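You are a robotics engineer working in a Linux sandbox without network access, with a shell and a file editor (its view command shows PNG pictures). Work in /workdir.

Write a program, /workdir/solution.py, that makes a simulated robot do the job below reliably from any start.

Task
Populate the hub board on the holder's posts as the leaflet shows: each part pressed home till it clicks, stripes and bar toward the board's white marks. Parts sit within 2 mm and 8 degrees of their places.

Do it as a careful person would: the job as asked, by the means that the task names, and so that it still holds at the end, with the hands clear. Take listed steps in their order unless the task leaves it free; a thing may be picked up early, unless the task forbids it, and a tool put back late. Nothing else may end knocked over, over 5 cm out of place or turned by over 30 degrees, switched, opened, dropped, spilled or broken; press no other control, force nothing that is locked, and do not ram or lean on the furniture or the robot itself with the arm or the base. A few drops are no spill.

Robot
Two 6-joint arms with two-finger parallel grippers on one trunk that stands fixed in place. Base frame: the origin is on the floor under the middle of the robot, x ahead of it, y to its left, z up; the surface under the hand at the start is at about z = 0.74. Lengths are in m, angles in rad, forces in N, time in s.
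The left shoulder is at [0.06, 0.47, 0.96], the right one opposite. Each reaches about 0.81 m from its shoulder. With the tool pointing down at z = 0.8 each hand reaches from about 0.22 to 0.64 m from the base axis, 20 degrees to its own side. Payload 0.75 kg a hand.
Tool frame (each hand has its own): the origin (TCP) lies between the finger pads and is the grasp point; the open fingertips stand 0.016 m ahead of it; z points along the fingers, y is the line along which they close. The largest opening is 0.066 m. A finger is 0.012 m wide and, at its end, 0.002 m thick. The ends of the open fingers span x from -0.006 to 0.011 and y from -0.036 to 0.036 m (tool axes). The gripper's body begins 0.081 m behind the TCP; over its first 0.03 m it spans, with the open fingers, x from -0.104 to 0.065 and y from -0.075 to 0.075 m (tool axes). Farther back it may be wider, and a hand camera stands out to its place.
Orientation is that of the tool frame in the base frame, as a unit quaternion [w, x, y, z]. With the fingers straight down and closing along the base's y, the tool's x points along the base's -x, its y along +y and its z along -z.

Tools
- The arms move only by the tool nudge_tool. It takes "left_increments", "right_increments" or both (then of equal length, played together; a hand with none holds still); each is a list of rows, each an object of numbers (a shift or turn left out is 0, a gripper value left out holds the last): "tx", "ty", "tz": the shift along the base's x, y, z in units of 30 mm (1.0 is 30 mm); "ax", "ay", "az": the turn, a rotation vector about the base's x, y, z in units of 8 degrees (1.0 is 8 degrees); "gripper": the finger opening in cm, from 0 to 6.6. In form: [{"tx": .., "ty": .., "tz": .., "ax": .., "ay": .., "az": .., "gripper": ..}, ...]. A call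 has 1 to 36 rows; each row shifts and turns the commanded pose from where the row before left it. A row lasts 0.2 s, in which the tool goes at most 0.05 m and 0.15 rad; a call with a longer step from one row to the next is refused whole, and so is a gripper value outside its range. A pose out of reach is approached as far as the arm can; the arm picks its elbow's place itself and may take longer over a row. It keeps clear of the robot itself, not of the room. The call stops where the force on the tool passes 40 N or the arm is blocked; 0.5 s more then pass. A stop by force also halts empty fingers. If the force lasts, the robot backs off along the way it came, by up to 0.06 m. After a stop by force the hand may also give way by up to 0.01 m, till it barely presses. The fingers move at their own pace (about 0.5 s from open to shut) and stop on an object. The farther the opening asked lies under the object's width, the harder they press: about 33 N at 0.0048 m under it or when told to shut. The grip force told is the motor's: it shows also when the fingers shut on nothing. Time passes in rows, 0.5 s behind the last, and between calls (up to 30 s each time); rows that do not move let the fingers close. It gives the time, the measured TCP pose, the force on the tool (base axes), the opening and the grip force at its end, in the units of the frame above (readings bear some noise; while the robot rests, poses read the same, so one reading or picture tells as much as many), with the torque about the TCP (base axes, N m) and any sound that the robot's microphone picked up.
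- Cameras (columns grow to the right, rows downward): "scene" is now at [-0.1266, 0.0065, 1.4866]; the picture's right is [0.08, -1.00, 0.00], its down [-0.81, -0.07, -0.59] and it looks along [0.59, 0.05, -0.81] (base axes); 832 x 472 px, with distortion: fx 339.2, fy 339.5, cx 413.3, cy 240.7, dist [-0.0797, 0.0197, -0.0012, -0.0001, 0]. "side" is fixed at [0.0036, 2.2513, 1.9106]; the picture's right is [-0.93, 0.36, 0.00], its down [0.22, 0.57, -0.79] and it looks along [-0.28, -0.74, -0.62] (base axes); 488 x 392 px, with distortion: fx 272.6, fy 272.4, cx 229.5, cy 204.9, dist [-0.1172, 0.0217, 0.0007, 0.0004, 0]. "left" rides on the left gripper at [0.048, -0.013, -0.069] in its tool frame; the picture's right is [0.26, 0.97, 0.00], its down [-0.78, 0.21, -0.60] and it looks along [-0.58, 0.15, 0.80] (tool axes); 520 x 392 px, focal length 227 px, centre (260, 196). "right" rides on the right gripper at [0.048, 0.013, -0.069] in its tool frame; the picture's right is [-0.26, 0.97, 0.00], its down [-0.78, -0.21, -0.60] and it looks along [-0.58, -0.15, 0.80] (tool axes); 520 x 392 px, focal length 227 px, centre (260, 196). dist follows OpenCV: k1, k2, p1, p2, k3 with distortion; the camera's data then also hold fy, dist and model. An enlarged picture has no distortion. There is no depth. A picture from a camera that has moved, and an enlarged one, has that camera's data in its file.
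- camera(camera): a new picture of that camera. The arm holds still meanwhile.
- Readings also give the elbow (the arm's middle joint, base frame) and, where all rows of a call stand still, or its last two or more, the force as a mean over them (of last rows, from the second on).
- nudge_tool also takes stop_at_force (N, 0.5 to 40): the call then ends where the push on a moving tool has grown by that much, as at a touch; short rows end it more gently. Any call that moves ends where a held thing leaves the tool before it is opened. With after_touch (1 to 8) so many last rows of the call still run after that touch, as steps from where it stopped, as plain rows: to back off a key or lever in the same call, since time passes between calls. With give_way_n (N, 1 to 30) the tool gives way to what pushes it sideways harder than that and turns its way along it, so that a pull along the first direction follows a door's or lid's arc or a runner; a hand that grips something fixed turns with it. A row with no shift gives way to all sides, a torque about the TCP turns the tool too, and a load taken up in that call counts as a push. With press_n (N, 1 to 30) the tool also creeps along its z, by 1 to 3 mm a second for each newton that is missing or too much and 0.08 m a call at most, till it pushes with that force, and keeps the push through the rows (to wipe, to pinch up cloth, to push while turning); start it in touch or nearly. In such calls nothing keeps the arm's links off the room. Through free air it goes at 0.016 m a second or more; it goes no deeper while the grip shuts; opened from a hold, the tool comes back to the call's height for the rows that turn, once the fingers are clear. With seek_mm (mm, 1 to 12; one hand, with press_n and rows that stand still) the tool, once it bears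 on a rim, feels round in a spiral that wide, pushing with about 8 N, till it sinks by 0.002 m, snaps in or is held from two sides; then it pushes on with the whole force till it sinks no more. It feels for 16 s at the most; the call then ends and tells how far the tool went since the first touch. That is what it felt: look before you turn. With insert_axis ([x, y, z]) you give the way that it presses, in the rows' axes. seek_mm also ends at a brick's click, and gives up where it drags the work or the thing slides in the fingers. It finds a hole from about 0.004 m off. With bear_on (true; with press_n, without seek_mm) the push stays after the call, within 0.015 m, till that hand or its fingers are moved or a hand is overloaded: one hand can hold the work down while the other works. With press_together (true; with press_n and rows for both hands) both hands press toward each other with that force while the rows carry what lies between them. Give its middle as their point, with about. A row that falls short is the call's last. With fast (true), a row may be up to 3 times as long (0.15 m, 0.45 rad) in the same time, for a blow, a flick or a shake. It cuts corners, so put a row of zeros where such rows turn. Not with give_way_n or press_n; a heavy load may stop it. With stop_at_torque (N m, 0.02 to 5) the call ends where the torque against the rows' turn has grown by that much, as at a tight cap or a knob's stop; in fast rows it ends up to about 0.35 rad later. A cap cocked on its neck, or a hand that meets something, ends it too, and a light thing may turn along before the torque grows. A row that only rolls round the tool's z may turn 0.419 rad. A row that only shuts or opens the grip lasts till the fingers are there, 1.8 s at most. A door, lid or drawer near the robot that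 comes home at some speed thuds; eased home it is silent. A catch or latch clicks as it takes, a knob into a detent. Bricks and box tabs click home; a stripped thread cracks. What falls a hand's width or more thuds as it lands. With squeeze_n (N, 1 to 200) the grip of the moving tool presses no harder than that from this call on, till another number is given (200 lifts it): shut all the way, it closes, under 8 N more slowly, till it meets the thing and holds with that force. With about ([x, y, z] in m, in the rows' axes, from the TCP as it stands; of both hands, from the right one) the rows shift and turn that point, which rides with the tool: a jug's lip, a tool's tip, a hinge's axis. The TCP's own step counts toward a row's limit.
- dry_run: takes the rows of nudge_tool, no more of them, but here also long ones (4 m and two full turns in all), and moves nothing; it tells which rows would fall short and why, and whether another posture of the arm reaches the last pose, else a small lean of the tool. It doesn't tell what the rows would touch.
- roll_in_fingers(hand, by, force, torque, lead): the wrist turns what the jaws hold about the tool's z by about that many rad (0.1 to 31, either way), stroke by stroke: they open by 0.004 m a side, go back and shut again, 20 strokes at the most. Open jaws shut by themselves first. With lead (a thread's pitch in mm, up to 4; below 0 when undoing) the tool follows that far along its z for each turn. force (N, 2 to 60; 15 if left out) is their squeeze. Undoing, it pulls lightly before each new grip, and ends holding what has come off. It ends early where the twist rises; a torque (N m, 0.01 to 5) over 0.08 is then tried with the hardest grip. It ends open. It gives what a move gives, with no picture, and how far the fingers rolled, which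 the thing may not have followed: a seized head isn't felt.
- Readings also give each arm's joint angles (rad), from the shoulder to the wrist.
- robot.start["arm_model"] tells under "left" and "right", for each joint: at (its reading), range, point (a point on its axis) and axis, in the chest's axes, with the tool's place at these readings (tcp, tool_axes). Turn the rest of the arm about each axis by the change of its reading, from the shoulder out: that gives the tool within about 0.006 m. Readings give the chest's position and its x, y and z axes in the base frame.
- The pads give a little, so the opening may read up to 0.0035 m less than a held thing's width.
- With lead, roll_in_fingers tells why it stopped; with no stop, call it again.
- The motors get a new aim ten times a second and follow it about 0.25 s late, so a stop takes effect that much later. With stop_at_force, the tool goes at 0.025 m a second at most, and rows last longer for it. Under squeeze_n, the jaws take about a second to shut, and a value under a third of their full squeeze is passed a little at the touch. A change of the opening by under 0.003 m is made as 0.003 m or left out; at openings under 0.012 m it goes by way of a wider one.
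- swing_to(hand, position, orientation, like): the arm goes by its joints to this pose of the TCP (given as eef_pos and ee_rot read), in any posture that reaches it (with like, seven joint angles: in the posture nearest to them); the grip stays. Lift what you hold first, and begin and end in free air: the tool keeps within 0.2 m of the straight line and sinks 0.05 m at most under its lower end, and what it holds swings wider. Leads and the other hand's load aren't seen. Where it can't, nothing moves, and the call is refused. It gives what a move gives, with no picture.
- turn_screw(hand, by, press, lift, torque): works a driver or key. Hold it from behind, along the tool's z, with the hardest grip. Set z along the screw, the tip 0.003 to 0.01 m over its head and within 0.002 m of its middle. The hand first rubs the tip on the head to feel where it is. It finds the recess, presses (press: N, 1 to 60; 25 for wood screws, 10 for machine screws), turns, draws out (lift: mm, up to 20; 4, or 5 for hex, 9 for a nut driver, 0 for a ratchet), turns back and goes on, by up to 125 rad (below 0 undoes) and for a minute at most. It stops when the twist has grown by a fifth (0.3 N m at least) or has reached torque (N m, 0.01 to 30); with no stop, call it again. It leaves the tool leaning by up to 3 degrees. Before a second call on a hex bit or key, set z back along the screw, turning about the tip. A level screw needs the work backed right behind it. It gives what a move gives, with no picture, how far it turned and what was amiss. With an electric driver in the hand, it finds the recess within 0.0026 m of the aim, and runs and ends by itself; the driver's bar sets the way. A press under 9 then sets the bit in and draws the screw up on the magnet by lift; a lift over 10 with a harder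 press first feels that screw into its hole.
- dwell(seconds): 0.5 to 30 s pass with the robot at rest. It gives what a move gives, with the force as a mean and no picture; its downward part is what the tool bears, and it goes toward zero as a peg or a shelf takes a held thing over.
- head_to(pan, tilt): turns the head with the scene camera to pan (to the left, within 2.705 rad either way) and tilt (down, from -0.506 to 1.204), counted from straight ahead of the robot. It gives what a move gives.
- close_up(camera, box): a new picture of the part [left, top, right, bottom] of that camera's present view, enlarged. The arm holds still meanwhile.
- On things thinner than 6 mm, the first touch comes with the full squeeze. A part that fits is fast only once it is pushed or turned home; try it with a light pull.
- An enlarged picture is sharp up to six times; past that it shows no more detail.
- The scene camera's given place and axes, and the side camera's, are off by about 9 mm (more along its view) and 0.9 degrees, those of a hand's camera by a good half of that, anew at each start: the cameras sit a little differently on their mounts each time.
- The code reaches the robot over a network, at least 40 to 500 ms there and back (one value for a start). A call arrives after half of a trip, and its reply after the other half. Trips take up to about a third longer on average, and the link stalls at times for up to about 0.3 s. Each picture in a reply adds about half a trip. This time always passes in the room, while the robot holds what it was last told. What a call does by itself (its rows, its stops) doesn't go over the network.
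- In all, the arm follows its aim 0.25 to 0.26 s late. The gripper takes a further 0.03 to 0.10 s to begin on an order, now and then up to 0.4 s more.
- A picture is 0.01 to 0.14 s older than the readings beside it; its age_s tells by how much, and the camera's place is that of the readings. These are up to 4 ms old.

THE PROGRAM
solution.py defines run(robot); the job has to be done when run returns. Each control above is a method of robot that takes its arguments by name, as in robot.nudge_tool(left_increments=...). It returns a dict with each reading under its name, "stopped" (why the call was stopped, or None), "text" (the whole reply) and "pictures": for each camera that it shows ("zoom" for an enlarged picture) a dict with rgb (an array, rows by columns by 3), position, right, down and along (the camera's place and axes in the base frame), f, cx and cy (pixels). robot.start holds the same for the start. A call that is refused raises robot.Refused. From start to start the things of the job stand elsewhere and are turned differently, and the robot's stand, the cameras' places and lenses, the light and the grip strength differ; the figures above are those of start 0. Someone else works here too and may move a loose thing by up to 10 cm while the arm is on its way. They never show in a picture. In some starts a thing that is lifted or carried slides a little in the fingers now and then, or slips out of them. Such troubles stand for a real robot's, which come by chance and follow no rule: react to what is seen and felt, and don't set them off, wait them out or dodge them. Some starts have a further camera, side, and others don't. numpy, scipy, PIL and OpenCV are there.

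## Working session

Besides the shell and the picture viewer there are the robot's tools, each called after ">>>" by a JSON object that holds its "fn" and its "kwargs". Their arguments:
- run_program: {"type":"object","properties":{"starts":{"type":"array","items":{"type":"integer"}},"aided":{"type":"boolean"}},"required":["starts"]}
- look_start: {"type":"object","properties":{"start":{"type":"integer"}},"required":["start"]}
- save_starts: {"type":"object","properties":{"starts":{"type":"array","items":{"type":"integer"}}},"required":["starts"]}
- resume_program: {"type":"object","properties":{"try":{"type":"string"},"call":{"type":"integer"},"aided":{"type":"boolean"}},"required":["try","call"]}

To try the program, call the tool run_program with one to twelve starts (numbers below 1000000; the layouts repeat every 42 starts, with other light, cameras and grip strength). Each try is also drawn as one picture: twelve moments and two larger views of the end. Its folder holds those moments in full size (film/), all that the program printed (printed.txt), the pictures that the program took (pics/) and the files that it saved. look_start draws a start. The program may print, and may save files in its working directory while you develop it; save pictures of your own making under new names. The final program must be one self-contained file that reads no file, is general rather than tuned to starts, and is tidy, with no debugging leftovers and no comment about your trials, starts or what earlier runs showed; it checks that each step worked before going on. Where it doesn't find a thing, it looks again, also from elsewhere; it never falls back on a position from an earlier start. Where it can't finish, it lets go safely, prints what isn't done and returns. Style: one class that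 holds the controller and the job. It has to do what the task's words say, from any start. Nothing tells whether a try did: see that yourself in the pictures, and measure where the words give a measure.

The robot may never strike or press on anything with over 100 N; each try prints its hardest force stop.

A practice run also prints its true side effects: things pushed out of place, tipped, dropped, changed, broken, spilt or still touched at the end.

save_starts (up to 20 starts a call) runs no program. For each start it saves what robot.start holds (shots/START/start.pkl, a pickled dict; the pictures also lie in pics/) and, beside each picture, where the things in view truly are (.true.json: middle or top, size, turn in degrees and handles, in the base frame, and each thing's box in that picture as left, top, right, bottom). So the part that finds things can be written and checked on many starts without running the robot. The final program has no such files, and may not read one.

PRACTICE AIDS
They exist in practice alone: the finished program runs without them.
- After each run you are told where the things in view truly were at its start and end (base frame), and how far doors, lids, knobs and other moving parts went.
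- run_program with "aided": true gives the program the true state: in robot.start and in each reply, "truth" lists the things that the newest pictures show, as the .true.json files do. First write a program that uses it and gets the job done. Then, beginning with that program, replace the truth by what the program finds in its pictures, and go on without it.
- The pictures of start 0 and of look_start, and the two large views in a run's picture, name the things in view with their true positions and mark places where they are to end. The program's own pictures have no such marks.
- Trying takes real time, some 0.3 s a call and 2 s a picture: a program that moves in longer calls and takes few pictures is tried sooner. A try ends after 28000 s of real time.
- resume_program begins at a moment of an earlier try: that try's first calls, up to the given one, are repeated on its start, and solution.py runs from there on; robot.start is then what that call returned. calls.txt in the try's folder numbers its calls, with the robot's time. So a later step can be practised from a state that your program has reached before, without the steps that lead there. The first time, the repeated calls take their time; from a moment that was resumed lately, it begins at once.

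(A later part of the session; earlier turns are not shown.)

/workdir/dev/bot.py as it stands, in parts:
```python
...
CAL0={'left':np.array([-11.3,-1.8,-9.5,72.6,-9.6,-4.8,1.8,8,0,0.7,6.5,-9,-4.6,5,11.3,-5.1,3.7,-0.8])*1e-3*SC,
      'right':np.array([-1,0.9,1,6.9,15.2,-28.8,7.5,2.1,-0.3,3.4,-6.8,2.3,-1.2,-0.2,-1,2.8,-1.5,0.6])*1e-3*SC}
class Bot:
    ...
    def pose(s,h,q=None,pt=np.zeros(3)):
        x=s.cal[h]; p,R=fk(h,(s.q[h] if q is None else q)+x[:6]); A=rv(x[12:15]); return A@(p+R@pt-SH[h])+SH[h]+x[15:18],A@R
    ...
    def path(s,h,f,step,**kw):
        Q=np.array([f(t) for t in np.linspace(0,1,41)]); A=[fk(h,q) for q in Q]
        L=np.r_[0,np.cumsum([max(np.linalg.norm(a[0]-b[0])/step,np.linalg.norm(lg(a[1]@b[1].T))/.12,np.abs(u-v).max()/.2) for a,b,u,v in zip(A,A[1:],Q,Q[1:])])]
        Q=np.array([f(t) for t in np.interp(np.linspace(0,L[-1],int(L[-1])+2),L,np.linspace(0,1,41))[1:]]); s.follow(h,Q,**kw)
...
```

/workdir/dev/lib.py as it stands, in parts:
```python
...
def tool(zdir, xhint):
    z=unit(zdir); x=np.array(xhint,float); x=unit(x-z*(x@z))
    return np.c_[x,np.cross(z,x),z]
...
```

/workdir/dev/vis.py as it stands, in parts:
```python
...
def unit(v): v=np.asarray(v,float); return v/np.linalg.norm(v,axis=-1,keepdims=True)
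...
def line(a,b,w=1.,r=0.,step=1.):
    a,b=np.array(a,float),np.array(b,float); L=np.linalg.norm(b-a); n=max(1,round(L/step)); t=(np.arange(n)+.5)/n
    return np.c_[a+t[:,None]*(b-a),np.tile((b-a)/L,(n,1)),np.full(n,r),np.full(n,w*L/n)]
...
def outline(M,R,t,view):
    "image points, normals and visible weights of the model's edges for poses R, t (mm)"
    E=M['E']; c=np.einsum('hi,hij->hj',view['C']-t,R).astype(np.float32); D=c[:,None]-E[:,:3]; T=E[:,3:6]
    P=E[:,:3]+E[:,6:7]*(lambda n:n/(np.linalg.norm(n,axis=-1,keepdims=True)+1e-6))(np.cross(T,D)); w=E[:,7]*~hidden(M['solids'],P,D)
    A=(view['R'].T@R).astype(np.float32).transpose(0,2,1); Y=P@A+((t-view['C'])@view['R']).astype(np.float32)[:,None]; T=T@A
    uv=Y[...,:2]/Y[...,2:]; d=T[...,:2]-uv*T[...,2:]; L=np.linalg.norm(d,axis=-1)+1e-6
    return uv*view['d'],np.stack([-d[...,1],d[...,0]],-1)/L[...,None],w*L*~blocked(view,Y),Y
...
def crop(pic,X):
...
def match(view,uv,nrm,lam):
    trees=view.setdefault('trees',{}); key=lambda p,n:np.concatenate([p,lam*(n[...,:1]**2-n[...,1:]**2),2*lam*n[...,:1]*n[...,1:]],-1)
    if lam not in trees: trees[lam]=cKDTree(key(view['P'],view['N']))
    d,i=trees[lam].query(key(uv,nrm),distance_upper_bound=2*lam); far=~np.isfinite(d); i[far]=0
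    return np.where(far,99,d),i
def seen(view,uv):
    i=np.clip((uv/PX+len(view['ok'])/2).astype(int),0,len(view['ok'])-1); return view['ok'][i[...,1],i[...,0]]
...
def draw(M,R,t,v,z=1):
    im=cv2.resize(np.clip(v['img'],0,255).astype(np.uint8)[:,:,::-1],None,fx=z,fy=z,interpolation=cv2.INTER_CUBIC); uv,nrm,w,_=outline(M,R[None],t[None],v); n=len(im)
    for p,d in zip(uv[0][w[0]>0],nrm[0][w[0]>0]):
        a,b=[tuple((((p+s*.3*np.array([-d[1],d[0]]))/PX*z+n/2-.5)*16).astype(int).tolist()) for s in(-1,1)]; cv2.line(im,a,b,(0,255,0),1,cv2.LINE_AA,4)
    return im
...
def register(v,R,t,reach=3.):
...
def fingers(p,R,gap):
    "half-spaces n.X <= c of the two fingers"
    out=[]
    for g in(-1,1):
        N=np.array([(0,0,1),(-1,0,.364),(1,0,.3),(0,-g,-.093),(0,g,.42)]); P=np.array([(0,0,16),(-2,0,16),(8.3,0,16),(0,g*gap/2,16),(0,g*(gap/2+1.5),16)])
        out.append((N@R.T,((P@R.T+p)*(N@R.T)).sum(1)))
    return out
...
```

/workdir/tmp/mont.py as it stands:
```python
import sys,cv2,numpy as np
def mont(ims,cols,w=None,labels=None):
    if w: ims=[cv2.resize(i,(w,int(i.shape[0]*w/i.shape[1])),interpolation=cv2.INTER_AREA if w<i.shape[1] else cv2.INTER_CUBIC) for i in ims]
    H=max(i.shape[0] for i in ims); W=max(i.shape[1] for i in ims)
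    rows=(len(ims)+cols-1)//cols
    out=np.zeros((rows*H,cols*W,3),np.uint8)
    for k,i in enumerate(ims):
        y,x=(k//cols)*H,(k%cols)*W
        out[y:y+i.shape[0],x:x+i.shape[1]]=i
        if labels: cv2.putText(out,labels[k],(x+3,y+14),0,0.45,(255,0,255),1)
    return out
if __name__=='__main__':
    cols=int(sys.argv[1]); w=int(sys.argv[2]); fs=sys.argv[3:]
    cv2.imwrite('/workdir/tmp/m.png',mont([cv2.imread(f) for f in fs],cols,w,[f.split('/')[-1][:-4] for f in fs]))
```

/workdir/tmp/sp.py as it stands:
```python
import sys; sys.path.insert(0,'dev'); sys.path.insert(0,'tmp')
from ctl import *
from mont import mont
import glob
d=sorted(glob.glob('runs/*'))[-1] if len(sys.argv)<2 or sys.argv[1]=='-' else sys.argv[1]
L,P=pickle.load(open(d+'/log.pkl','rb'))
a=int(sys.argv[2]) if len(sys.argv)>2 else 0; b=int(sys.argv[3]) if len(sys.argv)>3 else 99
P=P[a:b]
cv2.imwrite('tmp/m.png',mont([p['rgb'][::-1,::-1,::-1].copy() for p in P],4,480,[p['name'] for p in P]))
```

```bash
cd /workdir
ls runs/014_start0 runs/014_start0/pics | head -40; cut -c1-200 runs/014_start0/printed.txt | tail -15; python tmp/sp.py runs/014_start0 0 12
```

```text
runs/014_start0:
calls.txt
film
film.png
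log.pkl
pics
printed.txt
solution.py

runs/014_start0/pics:
000_left.json
000_left.png
000_right.json
000_right.png
000_scene.json
000_scene.png
000_side.json
000_side.png
004_zoom.json
004_zoom.png
022_zoom.json
022_zoom.png
024_zoom.json
024_zoom.png
026_left.json
026_left.png
044_left.json
044_left.png
049_left.json
049_left.png
053_left.json
053_left.png
058_left.json
058_left.png
063_left.json
063_left.png
067_left.json
067_left.png
071_left.json
071_left.png
lift left t 29.2 p [0.5558 0.153  0.8042]  dq [  6 -42  16  -9 -27  10] F [15.5, -6.0, -7.5] gap 0.0174 32.7
[{'centre': [0.516, 0.145, 0.79], 'yaw': -90.0, 'tilt': 1, 'foot_top_z': [0.784, 0.796]}]
servo  n 12 err [-0.68 -0.05  0.26] [ 0.2  0.2 -0.1] F [-2.3  1.8  0.5] gap 0.0174 33.4
[{'centre': [0.471, -0.005, 0.781], 'yaw': -91.0, 'tilt': 1, 'foot_top_z': [0.776, 0.787]}]
servo 9 n 3 err [-0.5   0.01 -1.12] [ 0.1  0.1 -0.1] F [-8.7  6.9  2.2] gap 0.0174 33.1
[{'centre': [0.471, -0.005, 0.78], 'yaw': -91.0, 'tilt': 1, 'foot_top_z': [0.774, 0.786]}]
servo 6 n 3 err [-0.71 -0.12 -0.47] [ 0.6 -0.1 -0.3] F [ 0.4 -1.   2.4] gap 0.0174 32.9
[{'centre': [0.471, -0.005, 0.776], 'yaw': -91.0, 'tilt': 1, 'foot_top_z': [0.77, 0.782]}]
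servo 3 n 3 err [-0.57 -0.3  -0.13] [ 0.9 -0.1 -0.2] F [ 6.  -4.5  2.7] gap 0.0174 33.0
[{'centre': [0.471, -0.005, 0.773], 'yaw': -90.0, 'tilt': 0, 'foot_top_z': [0.767, 0.778]}]
servo 1 n 3 err [-0.8  -0.02 -1.83] [ 0.5  0.3 -0. ] F [-7.9  5.4  7.4] gap 0.0174 32.7
[{'centre': [0.471, -0.005, 0.772], 'yaw': -91.0, 'tilt': 0, 'foot_top_z': [0.767, 0.777]}]
servo -1 n 3 err [-1.03  0.24 -3.76] [ 0.8  0.4 -0.1] F [ 3.4  1.3 13. ] gap 0.0174 33.2
[{'centre': [0.471, -0.005, 0.772], 'yaw': -91.0, 'tilt': 0, 'foot_top_z': [0.767, 0.777]}]
[{'centre': [0.47, -0.005, 0.772], 'yaw': -90.0, 'tilt': 0, 'foot_top_z': [0.767, 0.777]}] []
```

View /workdir/tmp/m.png

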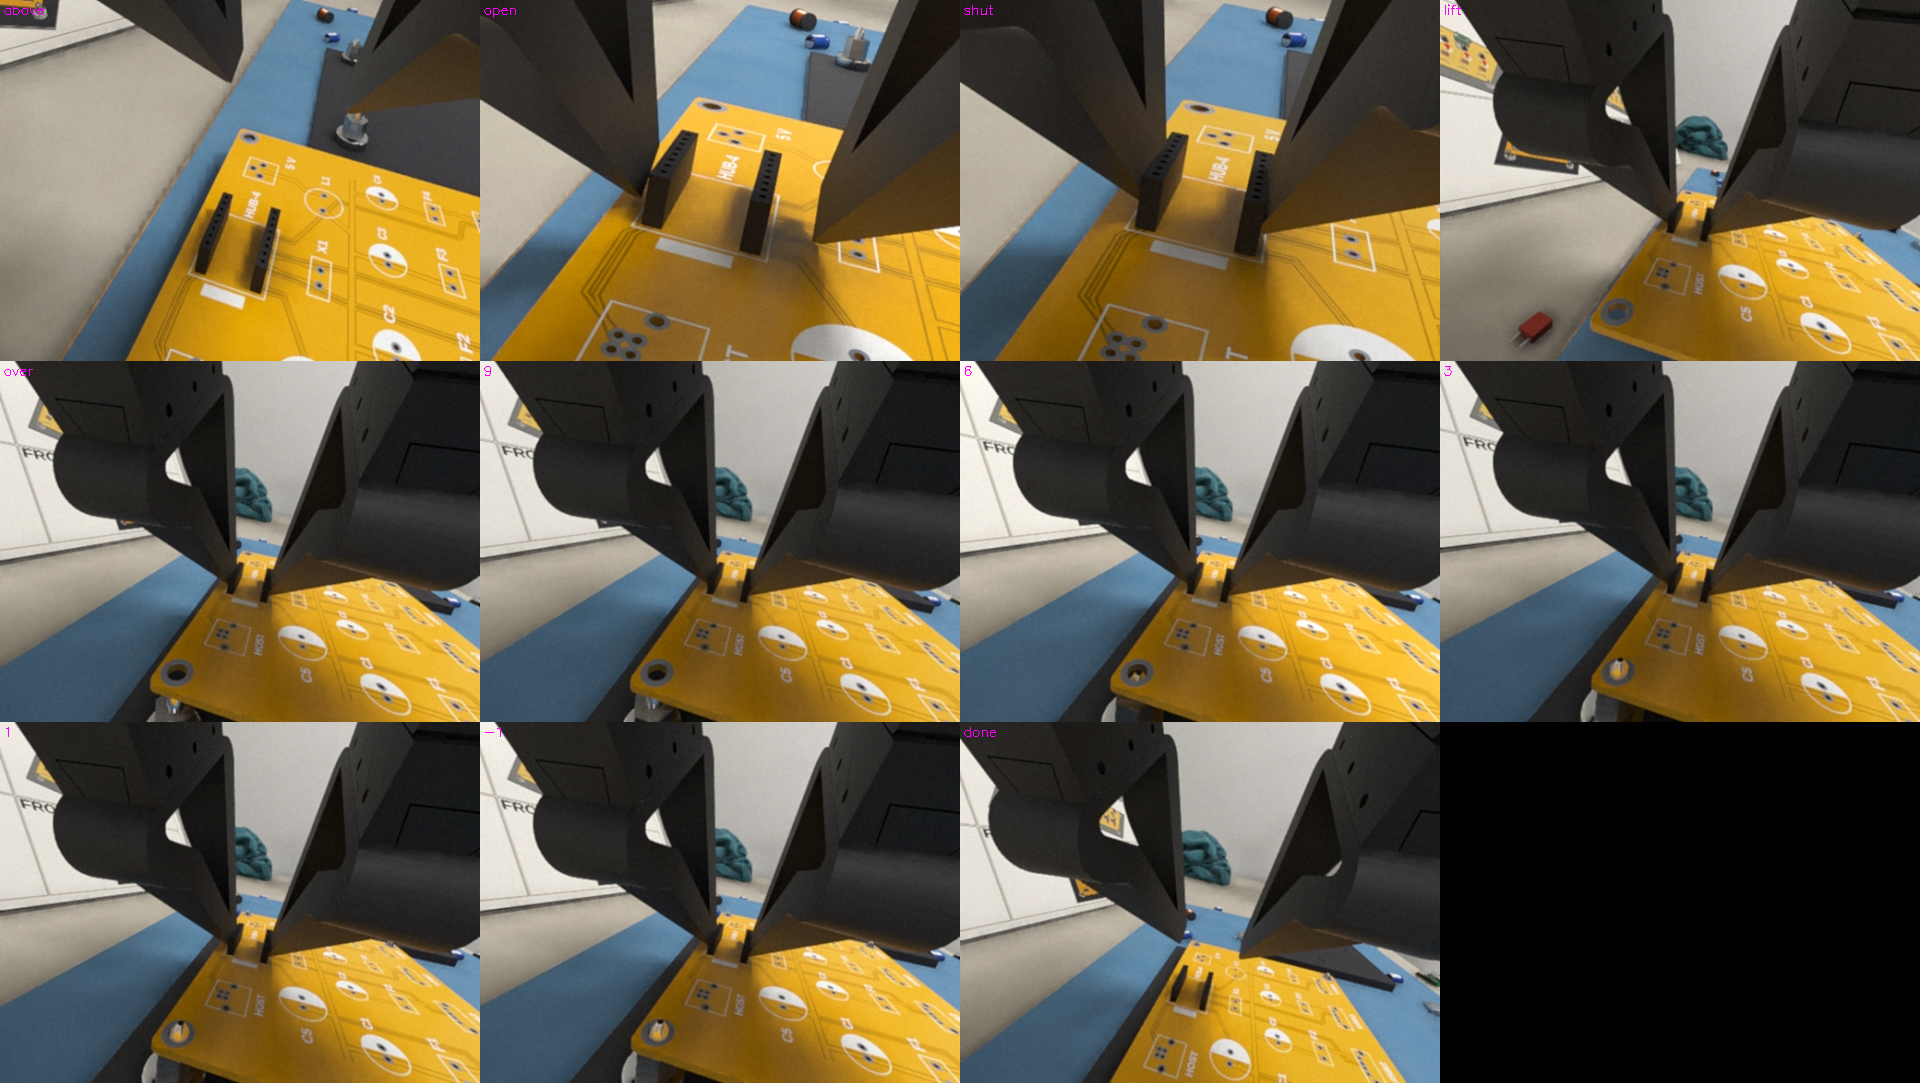

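```bash
cd /workdir; cat runs/010_start0/solution.py; sed -n 1,40p runs/014_start0/solution.py | cut -c1-220; python - <<'EOF'
import pickle
S=pickle.load(open('shots/0/start.pkl','rb')); print({k:(v if k!='rgb' else v.shape) for k,v in S['pictures']['scene'].items()})
EOF
```

```text
import sys; sys.path.insert(0,'/workdir/dev')
from lib import *
def run(robot):
    c=C(robot); log=[]; rng=np.random.default_rng(1)
    b=[t for t in robot.start['truth'] if t['name']=='large hub board'][0]['centre']
    kit=np.array([b[0]-.075,b[1]-.15,0])
    D=tool([0,0,-1],[-1,0,0])
    c.go('right',[0.35,-0.35,1.0],D,quiet=True)
    for h,targets in(('left',[kit+[.075,.15,.7656],kit+[-.072,.15,.758],kit+[-.04,-.15,.758]]),('right',[kit+[-.04,-.15,.758],kit+[-.04,-.15,.758],kit+[-.072,.15,.758]])):
        P=[]
        for it in range(20000):
            k=rng.integers(3); X=targets[k]; az=rng.uniform(-np.pi,np.pi); el=rng.uniform(0.6,1.5); r=rng.uniform(-np.pi,np.pi)
            al=[np.cos(az)*np.cos(el),np.sin(az)*np.cos(el),-np.sin(el)]
            p,R=c.lookpose(h,X,rng.uniform(.15,.2),al,[np.cos(r),np.sin(r),0],px=(260,95))
            q=ik(h,p,R)
            if q is None or R[2,2]>-0.6 or p[2]<0.83 or abs(q[5])>2.8 or abs(q[3])>1.3 or q[4]<0.4 or p[0]>kit[0]+.14: continue
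            if min((p+R@[x,y,-.081])[2] for x in(-.104,.065) for y in(-.075,.075))<0.81 or max((p+R@[x,y,z])[0] for x in(-.104,.065) for y in(-.075,.075) for z in(-.08,-.15))>kit[0]+.2: continue
            P.append((q,p,R,X))
            if len(P)==45: break
        cur=c.q(h)
        while P:
            q,p,R,X=P.pop(int(np.argmin([np.abs((x[0]-cur)*[3,3,3,1,1,1]).max() for x in P]))); cur=q
            c.go(h,p,R,quiet=True); z=c.zoom(h,260,98,2)
            log.append(dict(h=h,X=X,kit=kit,qc=q,r={k:v for k,v in c.r.items() if k.startswith(h)},pic=z))
        p,R=c.cmd[h]; c.go(h,p+[0,0,.05],R,quiet=True)
        c.go(h,[0.35,0.35 if h=='left' else -0.35,1.0],D,quiet=True)
    pickle.dump(log,open('log.pkl','wb'))
import sys; sys.path.insert(0,'/workdir/dev')
from ctl import *
def run(robot):
    c=S(robot); up=np.array([0,0,1e-3])
    c.move('right',np.array([0.35,-0.30,0.95]),aim(200,20,-1))
    h='left'; R=aim(90,40,-1); p=np.array([0.556,0.145,0.7656+.0055])
    c.move(h,p+60*up,R,grip=2.8); c.shot(h,p,2,name='above')
    c.move(h,p+20*up,R); c.servo(h,p+12*up,R,tol=[1e-3]*3); c.servo(h,p,R,tol=(.5e-3,1e-3,.5e-3)); c.shot(h,p,3,name='open')
    c.grip(h,0); c.show(h,'shut'); c.shot(h,p,3,name='shut')
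    p0,R0=c.tip(h); c.move(h,p+25*up,R,step=.005); c.show(h,'lift'); c.shot(h,p+25*up,1,name='lift'); print(c.truth('large hub board'))
    p2=p0+[-.045,-.15,0]
    c.move(h,p2+25*up,R0,step=.015); c.servo(h,p2+12*up,R0,rtol=.01); c.shot(h,p2,1,name='over');print(c.truth('large hub board'))
    for z in (9,6,3,1,-1):
        c.servo(h,p2+z*up,R0,rtol=.01,n=3,tag=z); c.shot(h,p2,1,name=str(z)); print(c.truth('large hub board'))
        if c.force(h)[2]>10: break
    c.grip(h,2.8); c.move(h,p2+50*up,R,step=.01); c.shot(h,p2,1,name='done'); print(c.truth('large hub board'),c.truth('board holder'))
    c.save()
{'position': array([-0.1266,  0.0065,  1.4866]), 'right': array([ 0.0809, -0.9967,  0.    ]), 'down': array([-0.8059, -0.0654, -0.5884]), 'along': array([ 0.5865,  0.0476, -0.8086]), 'f': 339.2, 'cx': 413.3, 'cy': 240.7, 'fy': 339.5, 'dist': array([-0.0797,  0.0197, -0.0012, -0.0001,  0.    ]), 'model': 'radial', 'age_s': 0.036, 'rgb': (472, 832, 3)}
```

```bash
cd /workdir; cat > tmp/r4.py <<'EOF'
import sys; sys.path.insert(0,'dev'); sys.path.insert(0,'tmp')
from bot import *
from mont import mont
tb,Rb,ti,Ri,seat,slack=pickle.load(open('tmp/state.pkl','rb'))
def fmodel(gap,x0=-2,x1=8.3,zt=16,th=1.5,s0=.364,s1=.3,si=.093,so=.42,L=22):
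    E=[]
    for g in(-1,1):
        A=np.array([(x0,gap/2,zt),(x1,gap/2,zt),(x1,gap/2+th,zt),(x0,gap/2+th,zt)]); D=np.array([(-s0,si,-1),(s1,si,-1),(s1,so,-1),(-s0,so,-1)]); A[:,1]*=g; D[:,1]*=g
        for i in range(4): E+=[line(A[i-1],A[i]),line(A[i],A[i]+L*D[i])]
    return dict(E=np.vstack(E).astype(np.float32),solids=[],mid=np.zeros(3))
ims=[]
for run,I in(('029',(0,1)),('031',(2,3)),('028',()),('030',(0,1))):
    L,P=pickle.load(open(f'runs/{run}_start0/log.pkl','rb')); c=Bot.__new__(Bot); c.cal=CAL0
    for i in I:
        p=P[i]
        if run=='031': l=L[2] if i==2 else L[11]; tool=c.pose('left',l['q']); gap=l['gap']
        else: tool=P[0]['tool']; gap=P[0]['gap']
        v=crop(p,p['X']); print(register(v,Rb,tb,2)[0],gap)
        v['blockers']=fingers(*tool,gap); M=fmodel(gap)
        im=draw(M,tool[1],tool[0],v,2); im=(255*(im/255.)**.55).astype(np.uint8); ims.append(im[::-1,::-1].copy())
cv2.imwrite('tmp/m.png',mont(ims,3,660))
EOF
python tmp/r4.py
```

```text
[-0.05  0.4  -0.   -0.01] 7.4
[-0.21  0.31  0.   -0.  ] 7.4
[-0.34  0.39  0.   -0.  ] 14.4
[-0.09  0.13  0.   -0.  ] 0.0
[ 0.11  0.38 -0.   -0.01] 7.4
[ 0.08  0.13  0.   -0.  ] 7.4
```

View /workdir/tmp/m.png

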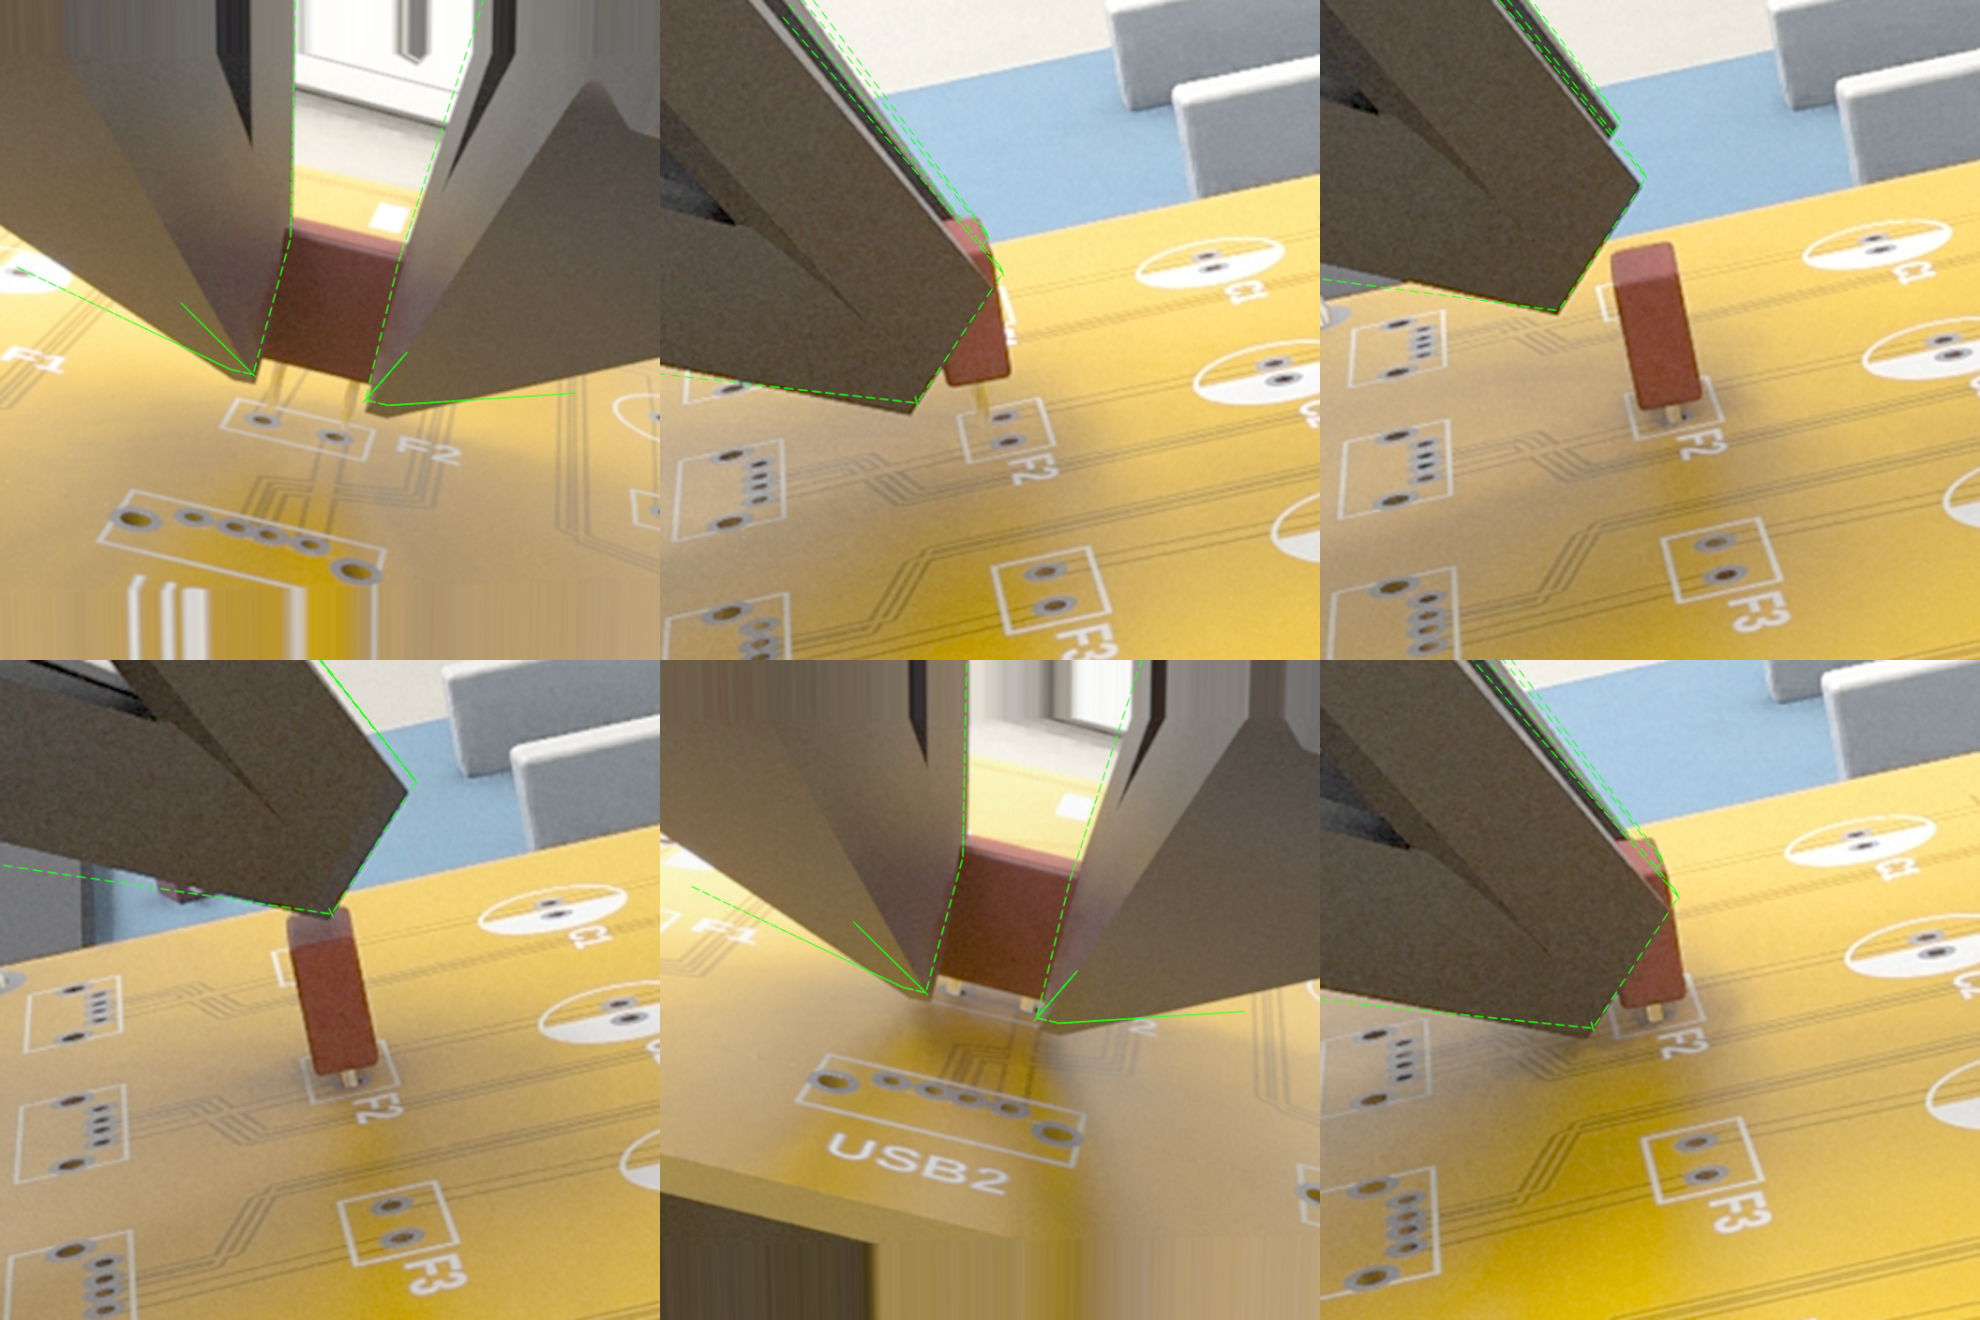

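```bash
cd /workdir; cat > tmp/r5b.py <<'EOF'
import sys; sys.path.insert(0,'dev'); sys.path.insert(0,'tmp')
from bot import *
from mont import mont
tb,Rb,ti,Ri,seat,slack=pickle.load(open('tmp/state.pkl','rb'))
def corners(gap,x,g):
    x0,x1,zt,th,s0,s1,si,so,s1i,s0o,dg=x[:11]
    A=np.array([(x0,gap/2+dg,zt),(x1,gap/2+dg,zt),(x1,gap/2+th+dg,zt),(x0,gap/2+th+dg,zt)]); D=np.array([(-s0,si,-1),(s1i,si,-1),(s1,so,-1),(-s0o,so,-1)]); A[:,1]*=g; D[:,1]*=g
    return A,D
def fmodel(gap,x,L=16):
    E=[]
    for g in(-1,1):
        A,D=corners(gap,x,g)
        for i in range(4):
            for a,b,n in((A[i-1],A[i],8 if i%2 else 2),(A[i],A[i]+L*D[i],14)):
                t=(np.arange(n)+.5)/n; E.append(np.c_[a+t[:,None]*(b-a),np.tile(unit(b-a),(n,1)),np.zeros(n),np.ones(n)])
    return dict(E=np.vstack(E),solids=[],mid=np.zeros(3))
D=[]
for run,I in(('029',(0,1,6,7)),('031',(1,2,3,5)),('030',(0,1))):
    L,P=pickle.load(open(f'runs/{run}_start0/log.pkl','rb')); c=Bot.__new__(Bot); c.cal=CAL0
    for i in I:
        p=P[i]
        if run=='031': l=L[{1:2,2:3,3:12,5:18}[i]]; tool=c.pose('left',l['q']); gap=l['gap']
        else: tool=P[i//2*2]['tool']; gap=P[0]['gap']
        v=crop(p,p['X']); register(v,Rb,tb,2); v['blockers']=fingers(tool[0]+tool[1]@[.6,0,0],tool[1],gap); D.append((v,tool,gap))
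x=np.r_[-1.3,9,16,1.5,.364,.18,.093,.42,.18,.364,0,np.zeros(2*len(D))]; x00=x.copy()
def pts(x,j):
    v,(p,R),gap=D[j]; uv,n,w,_=outline(fmodel(gap,x),R[None],p[None],v); return uv[0]+x[11+2*j:13+2*j],n[0],w[0]
for sg in(1,.7,.5,.3,.2,.15,.1):
    A=[]
    for j,(v,_,_) in enumerate(D):
        uv,n,w=pts(x,j); d,i=match(v,uv,n,max(.4,sg)); A.append((v['P'][i],np.sqrt(np.exp(-.5*(d/sg)**2)*(w>0)*seen(v,uv)*v['s'][i])))
    def res(x):
        o=[]
        for j,(P,w) in enumerate(A): uv,n,_=pts(x,j); o.append(((P-uv)*n).sum(1)*w)
        return np.r_[np.concatenate(o),x[11:]*.4,(x-x00)[:11]*.3]
    x=least_squares(res,x,diff_step=None,x_scale=1,jac=lambda x:np.array([(res(x+1e-2*e)-res(x-1e-2*e))/2e-2 for e in np.eye(len(x))]).T,max_nfev=3).x
np.set_printoptions(precision=3); print(x[:11]); print(x[11:].reshape(-1,2).T,[round((w**2).sum()) for P,w in A])
ims=[]
for j in(0,1,5,6):
    v,(p,R),gap=D[j]; im=draw(fmodel(gap,x),R,p+v['R'][:,:2]@x[11+2*j:13+2*j],v,2); im=(255*(im/255.)**.55).astype(np.uint8); ims.append(im[::-1,::-1].copy())
cv2.imwrite('tmp/m.png',mont(ims,4,500))
EOF
python tmp/r5b.py
```

```text
[-0.759  9.201 16.132  1.777  0.424  0.215  0.105  0.398  0.18   0.403 -0.075]
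[[-0.293 -0.011 -0.123  0.517  0.623 -0.759  0.313 -0.179 -0.493 -0.017]
 [ 0.202  0.064  0.262  0.288 -0.478 -2.101  0.404  0.23   0.244  0.16 ]] [34, 33, 35, 34, 13, 25, 21, 11, 37, 33]
```

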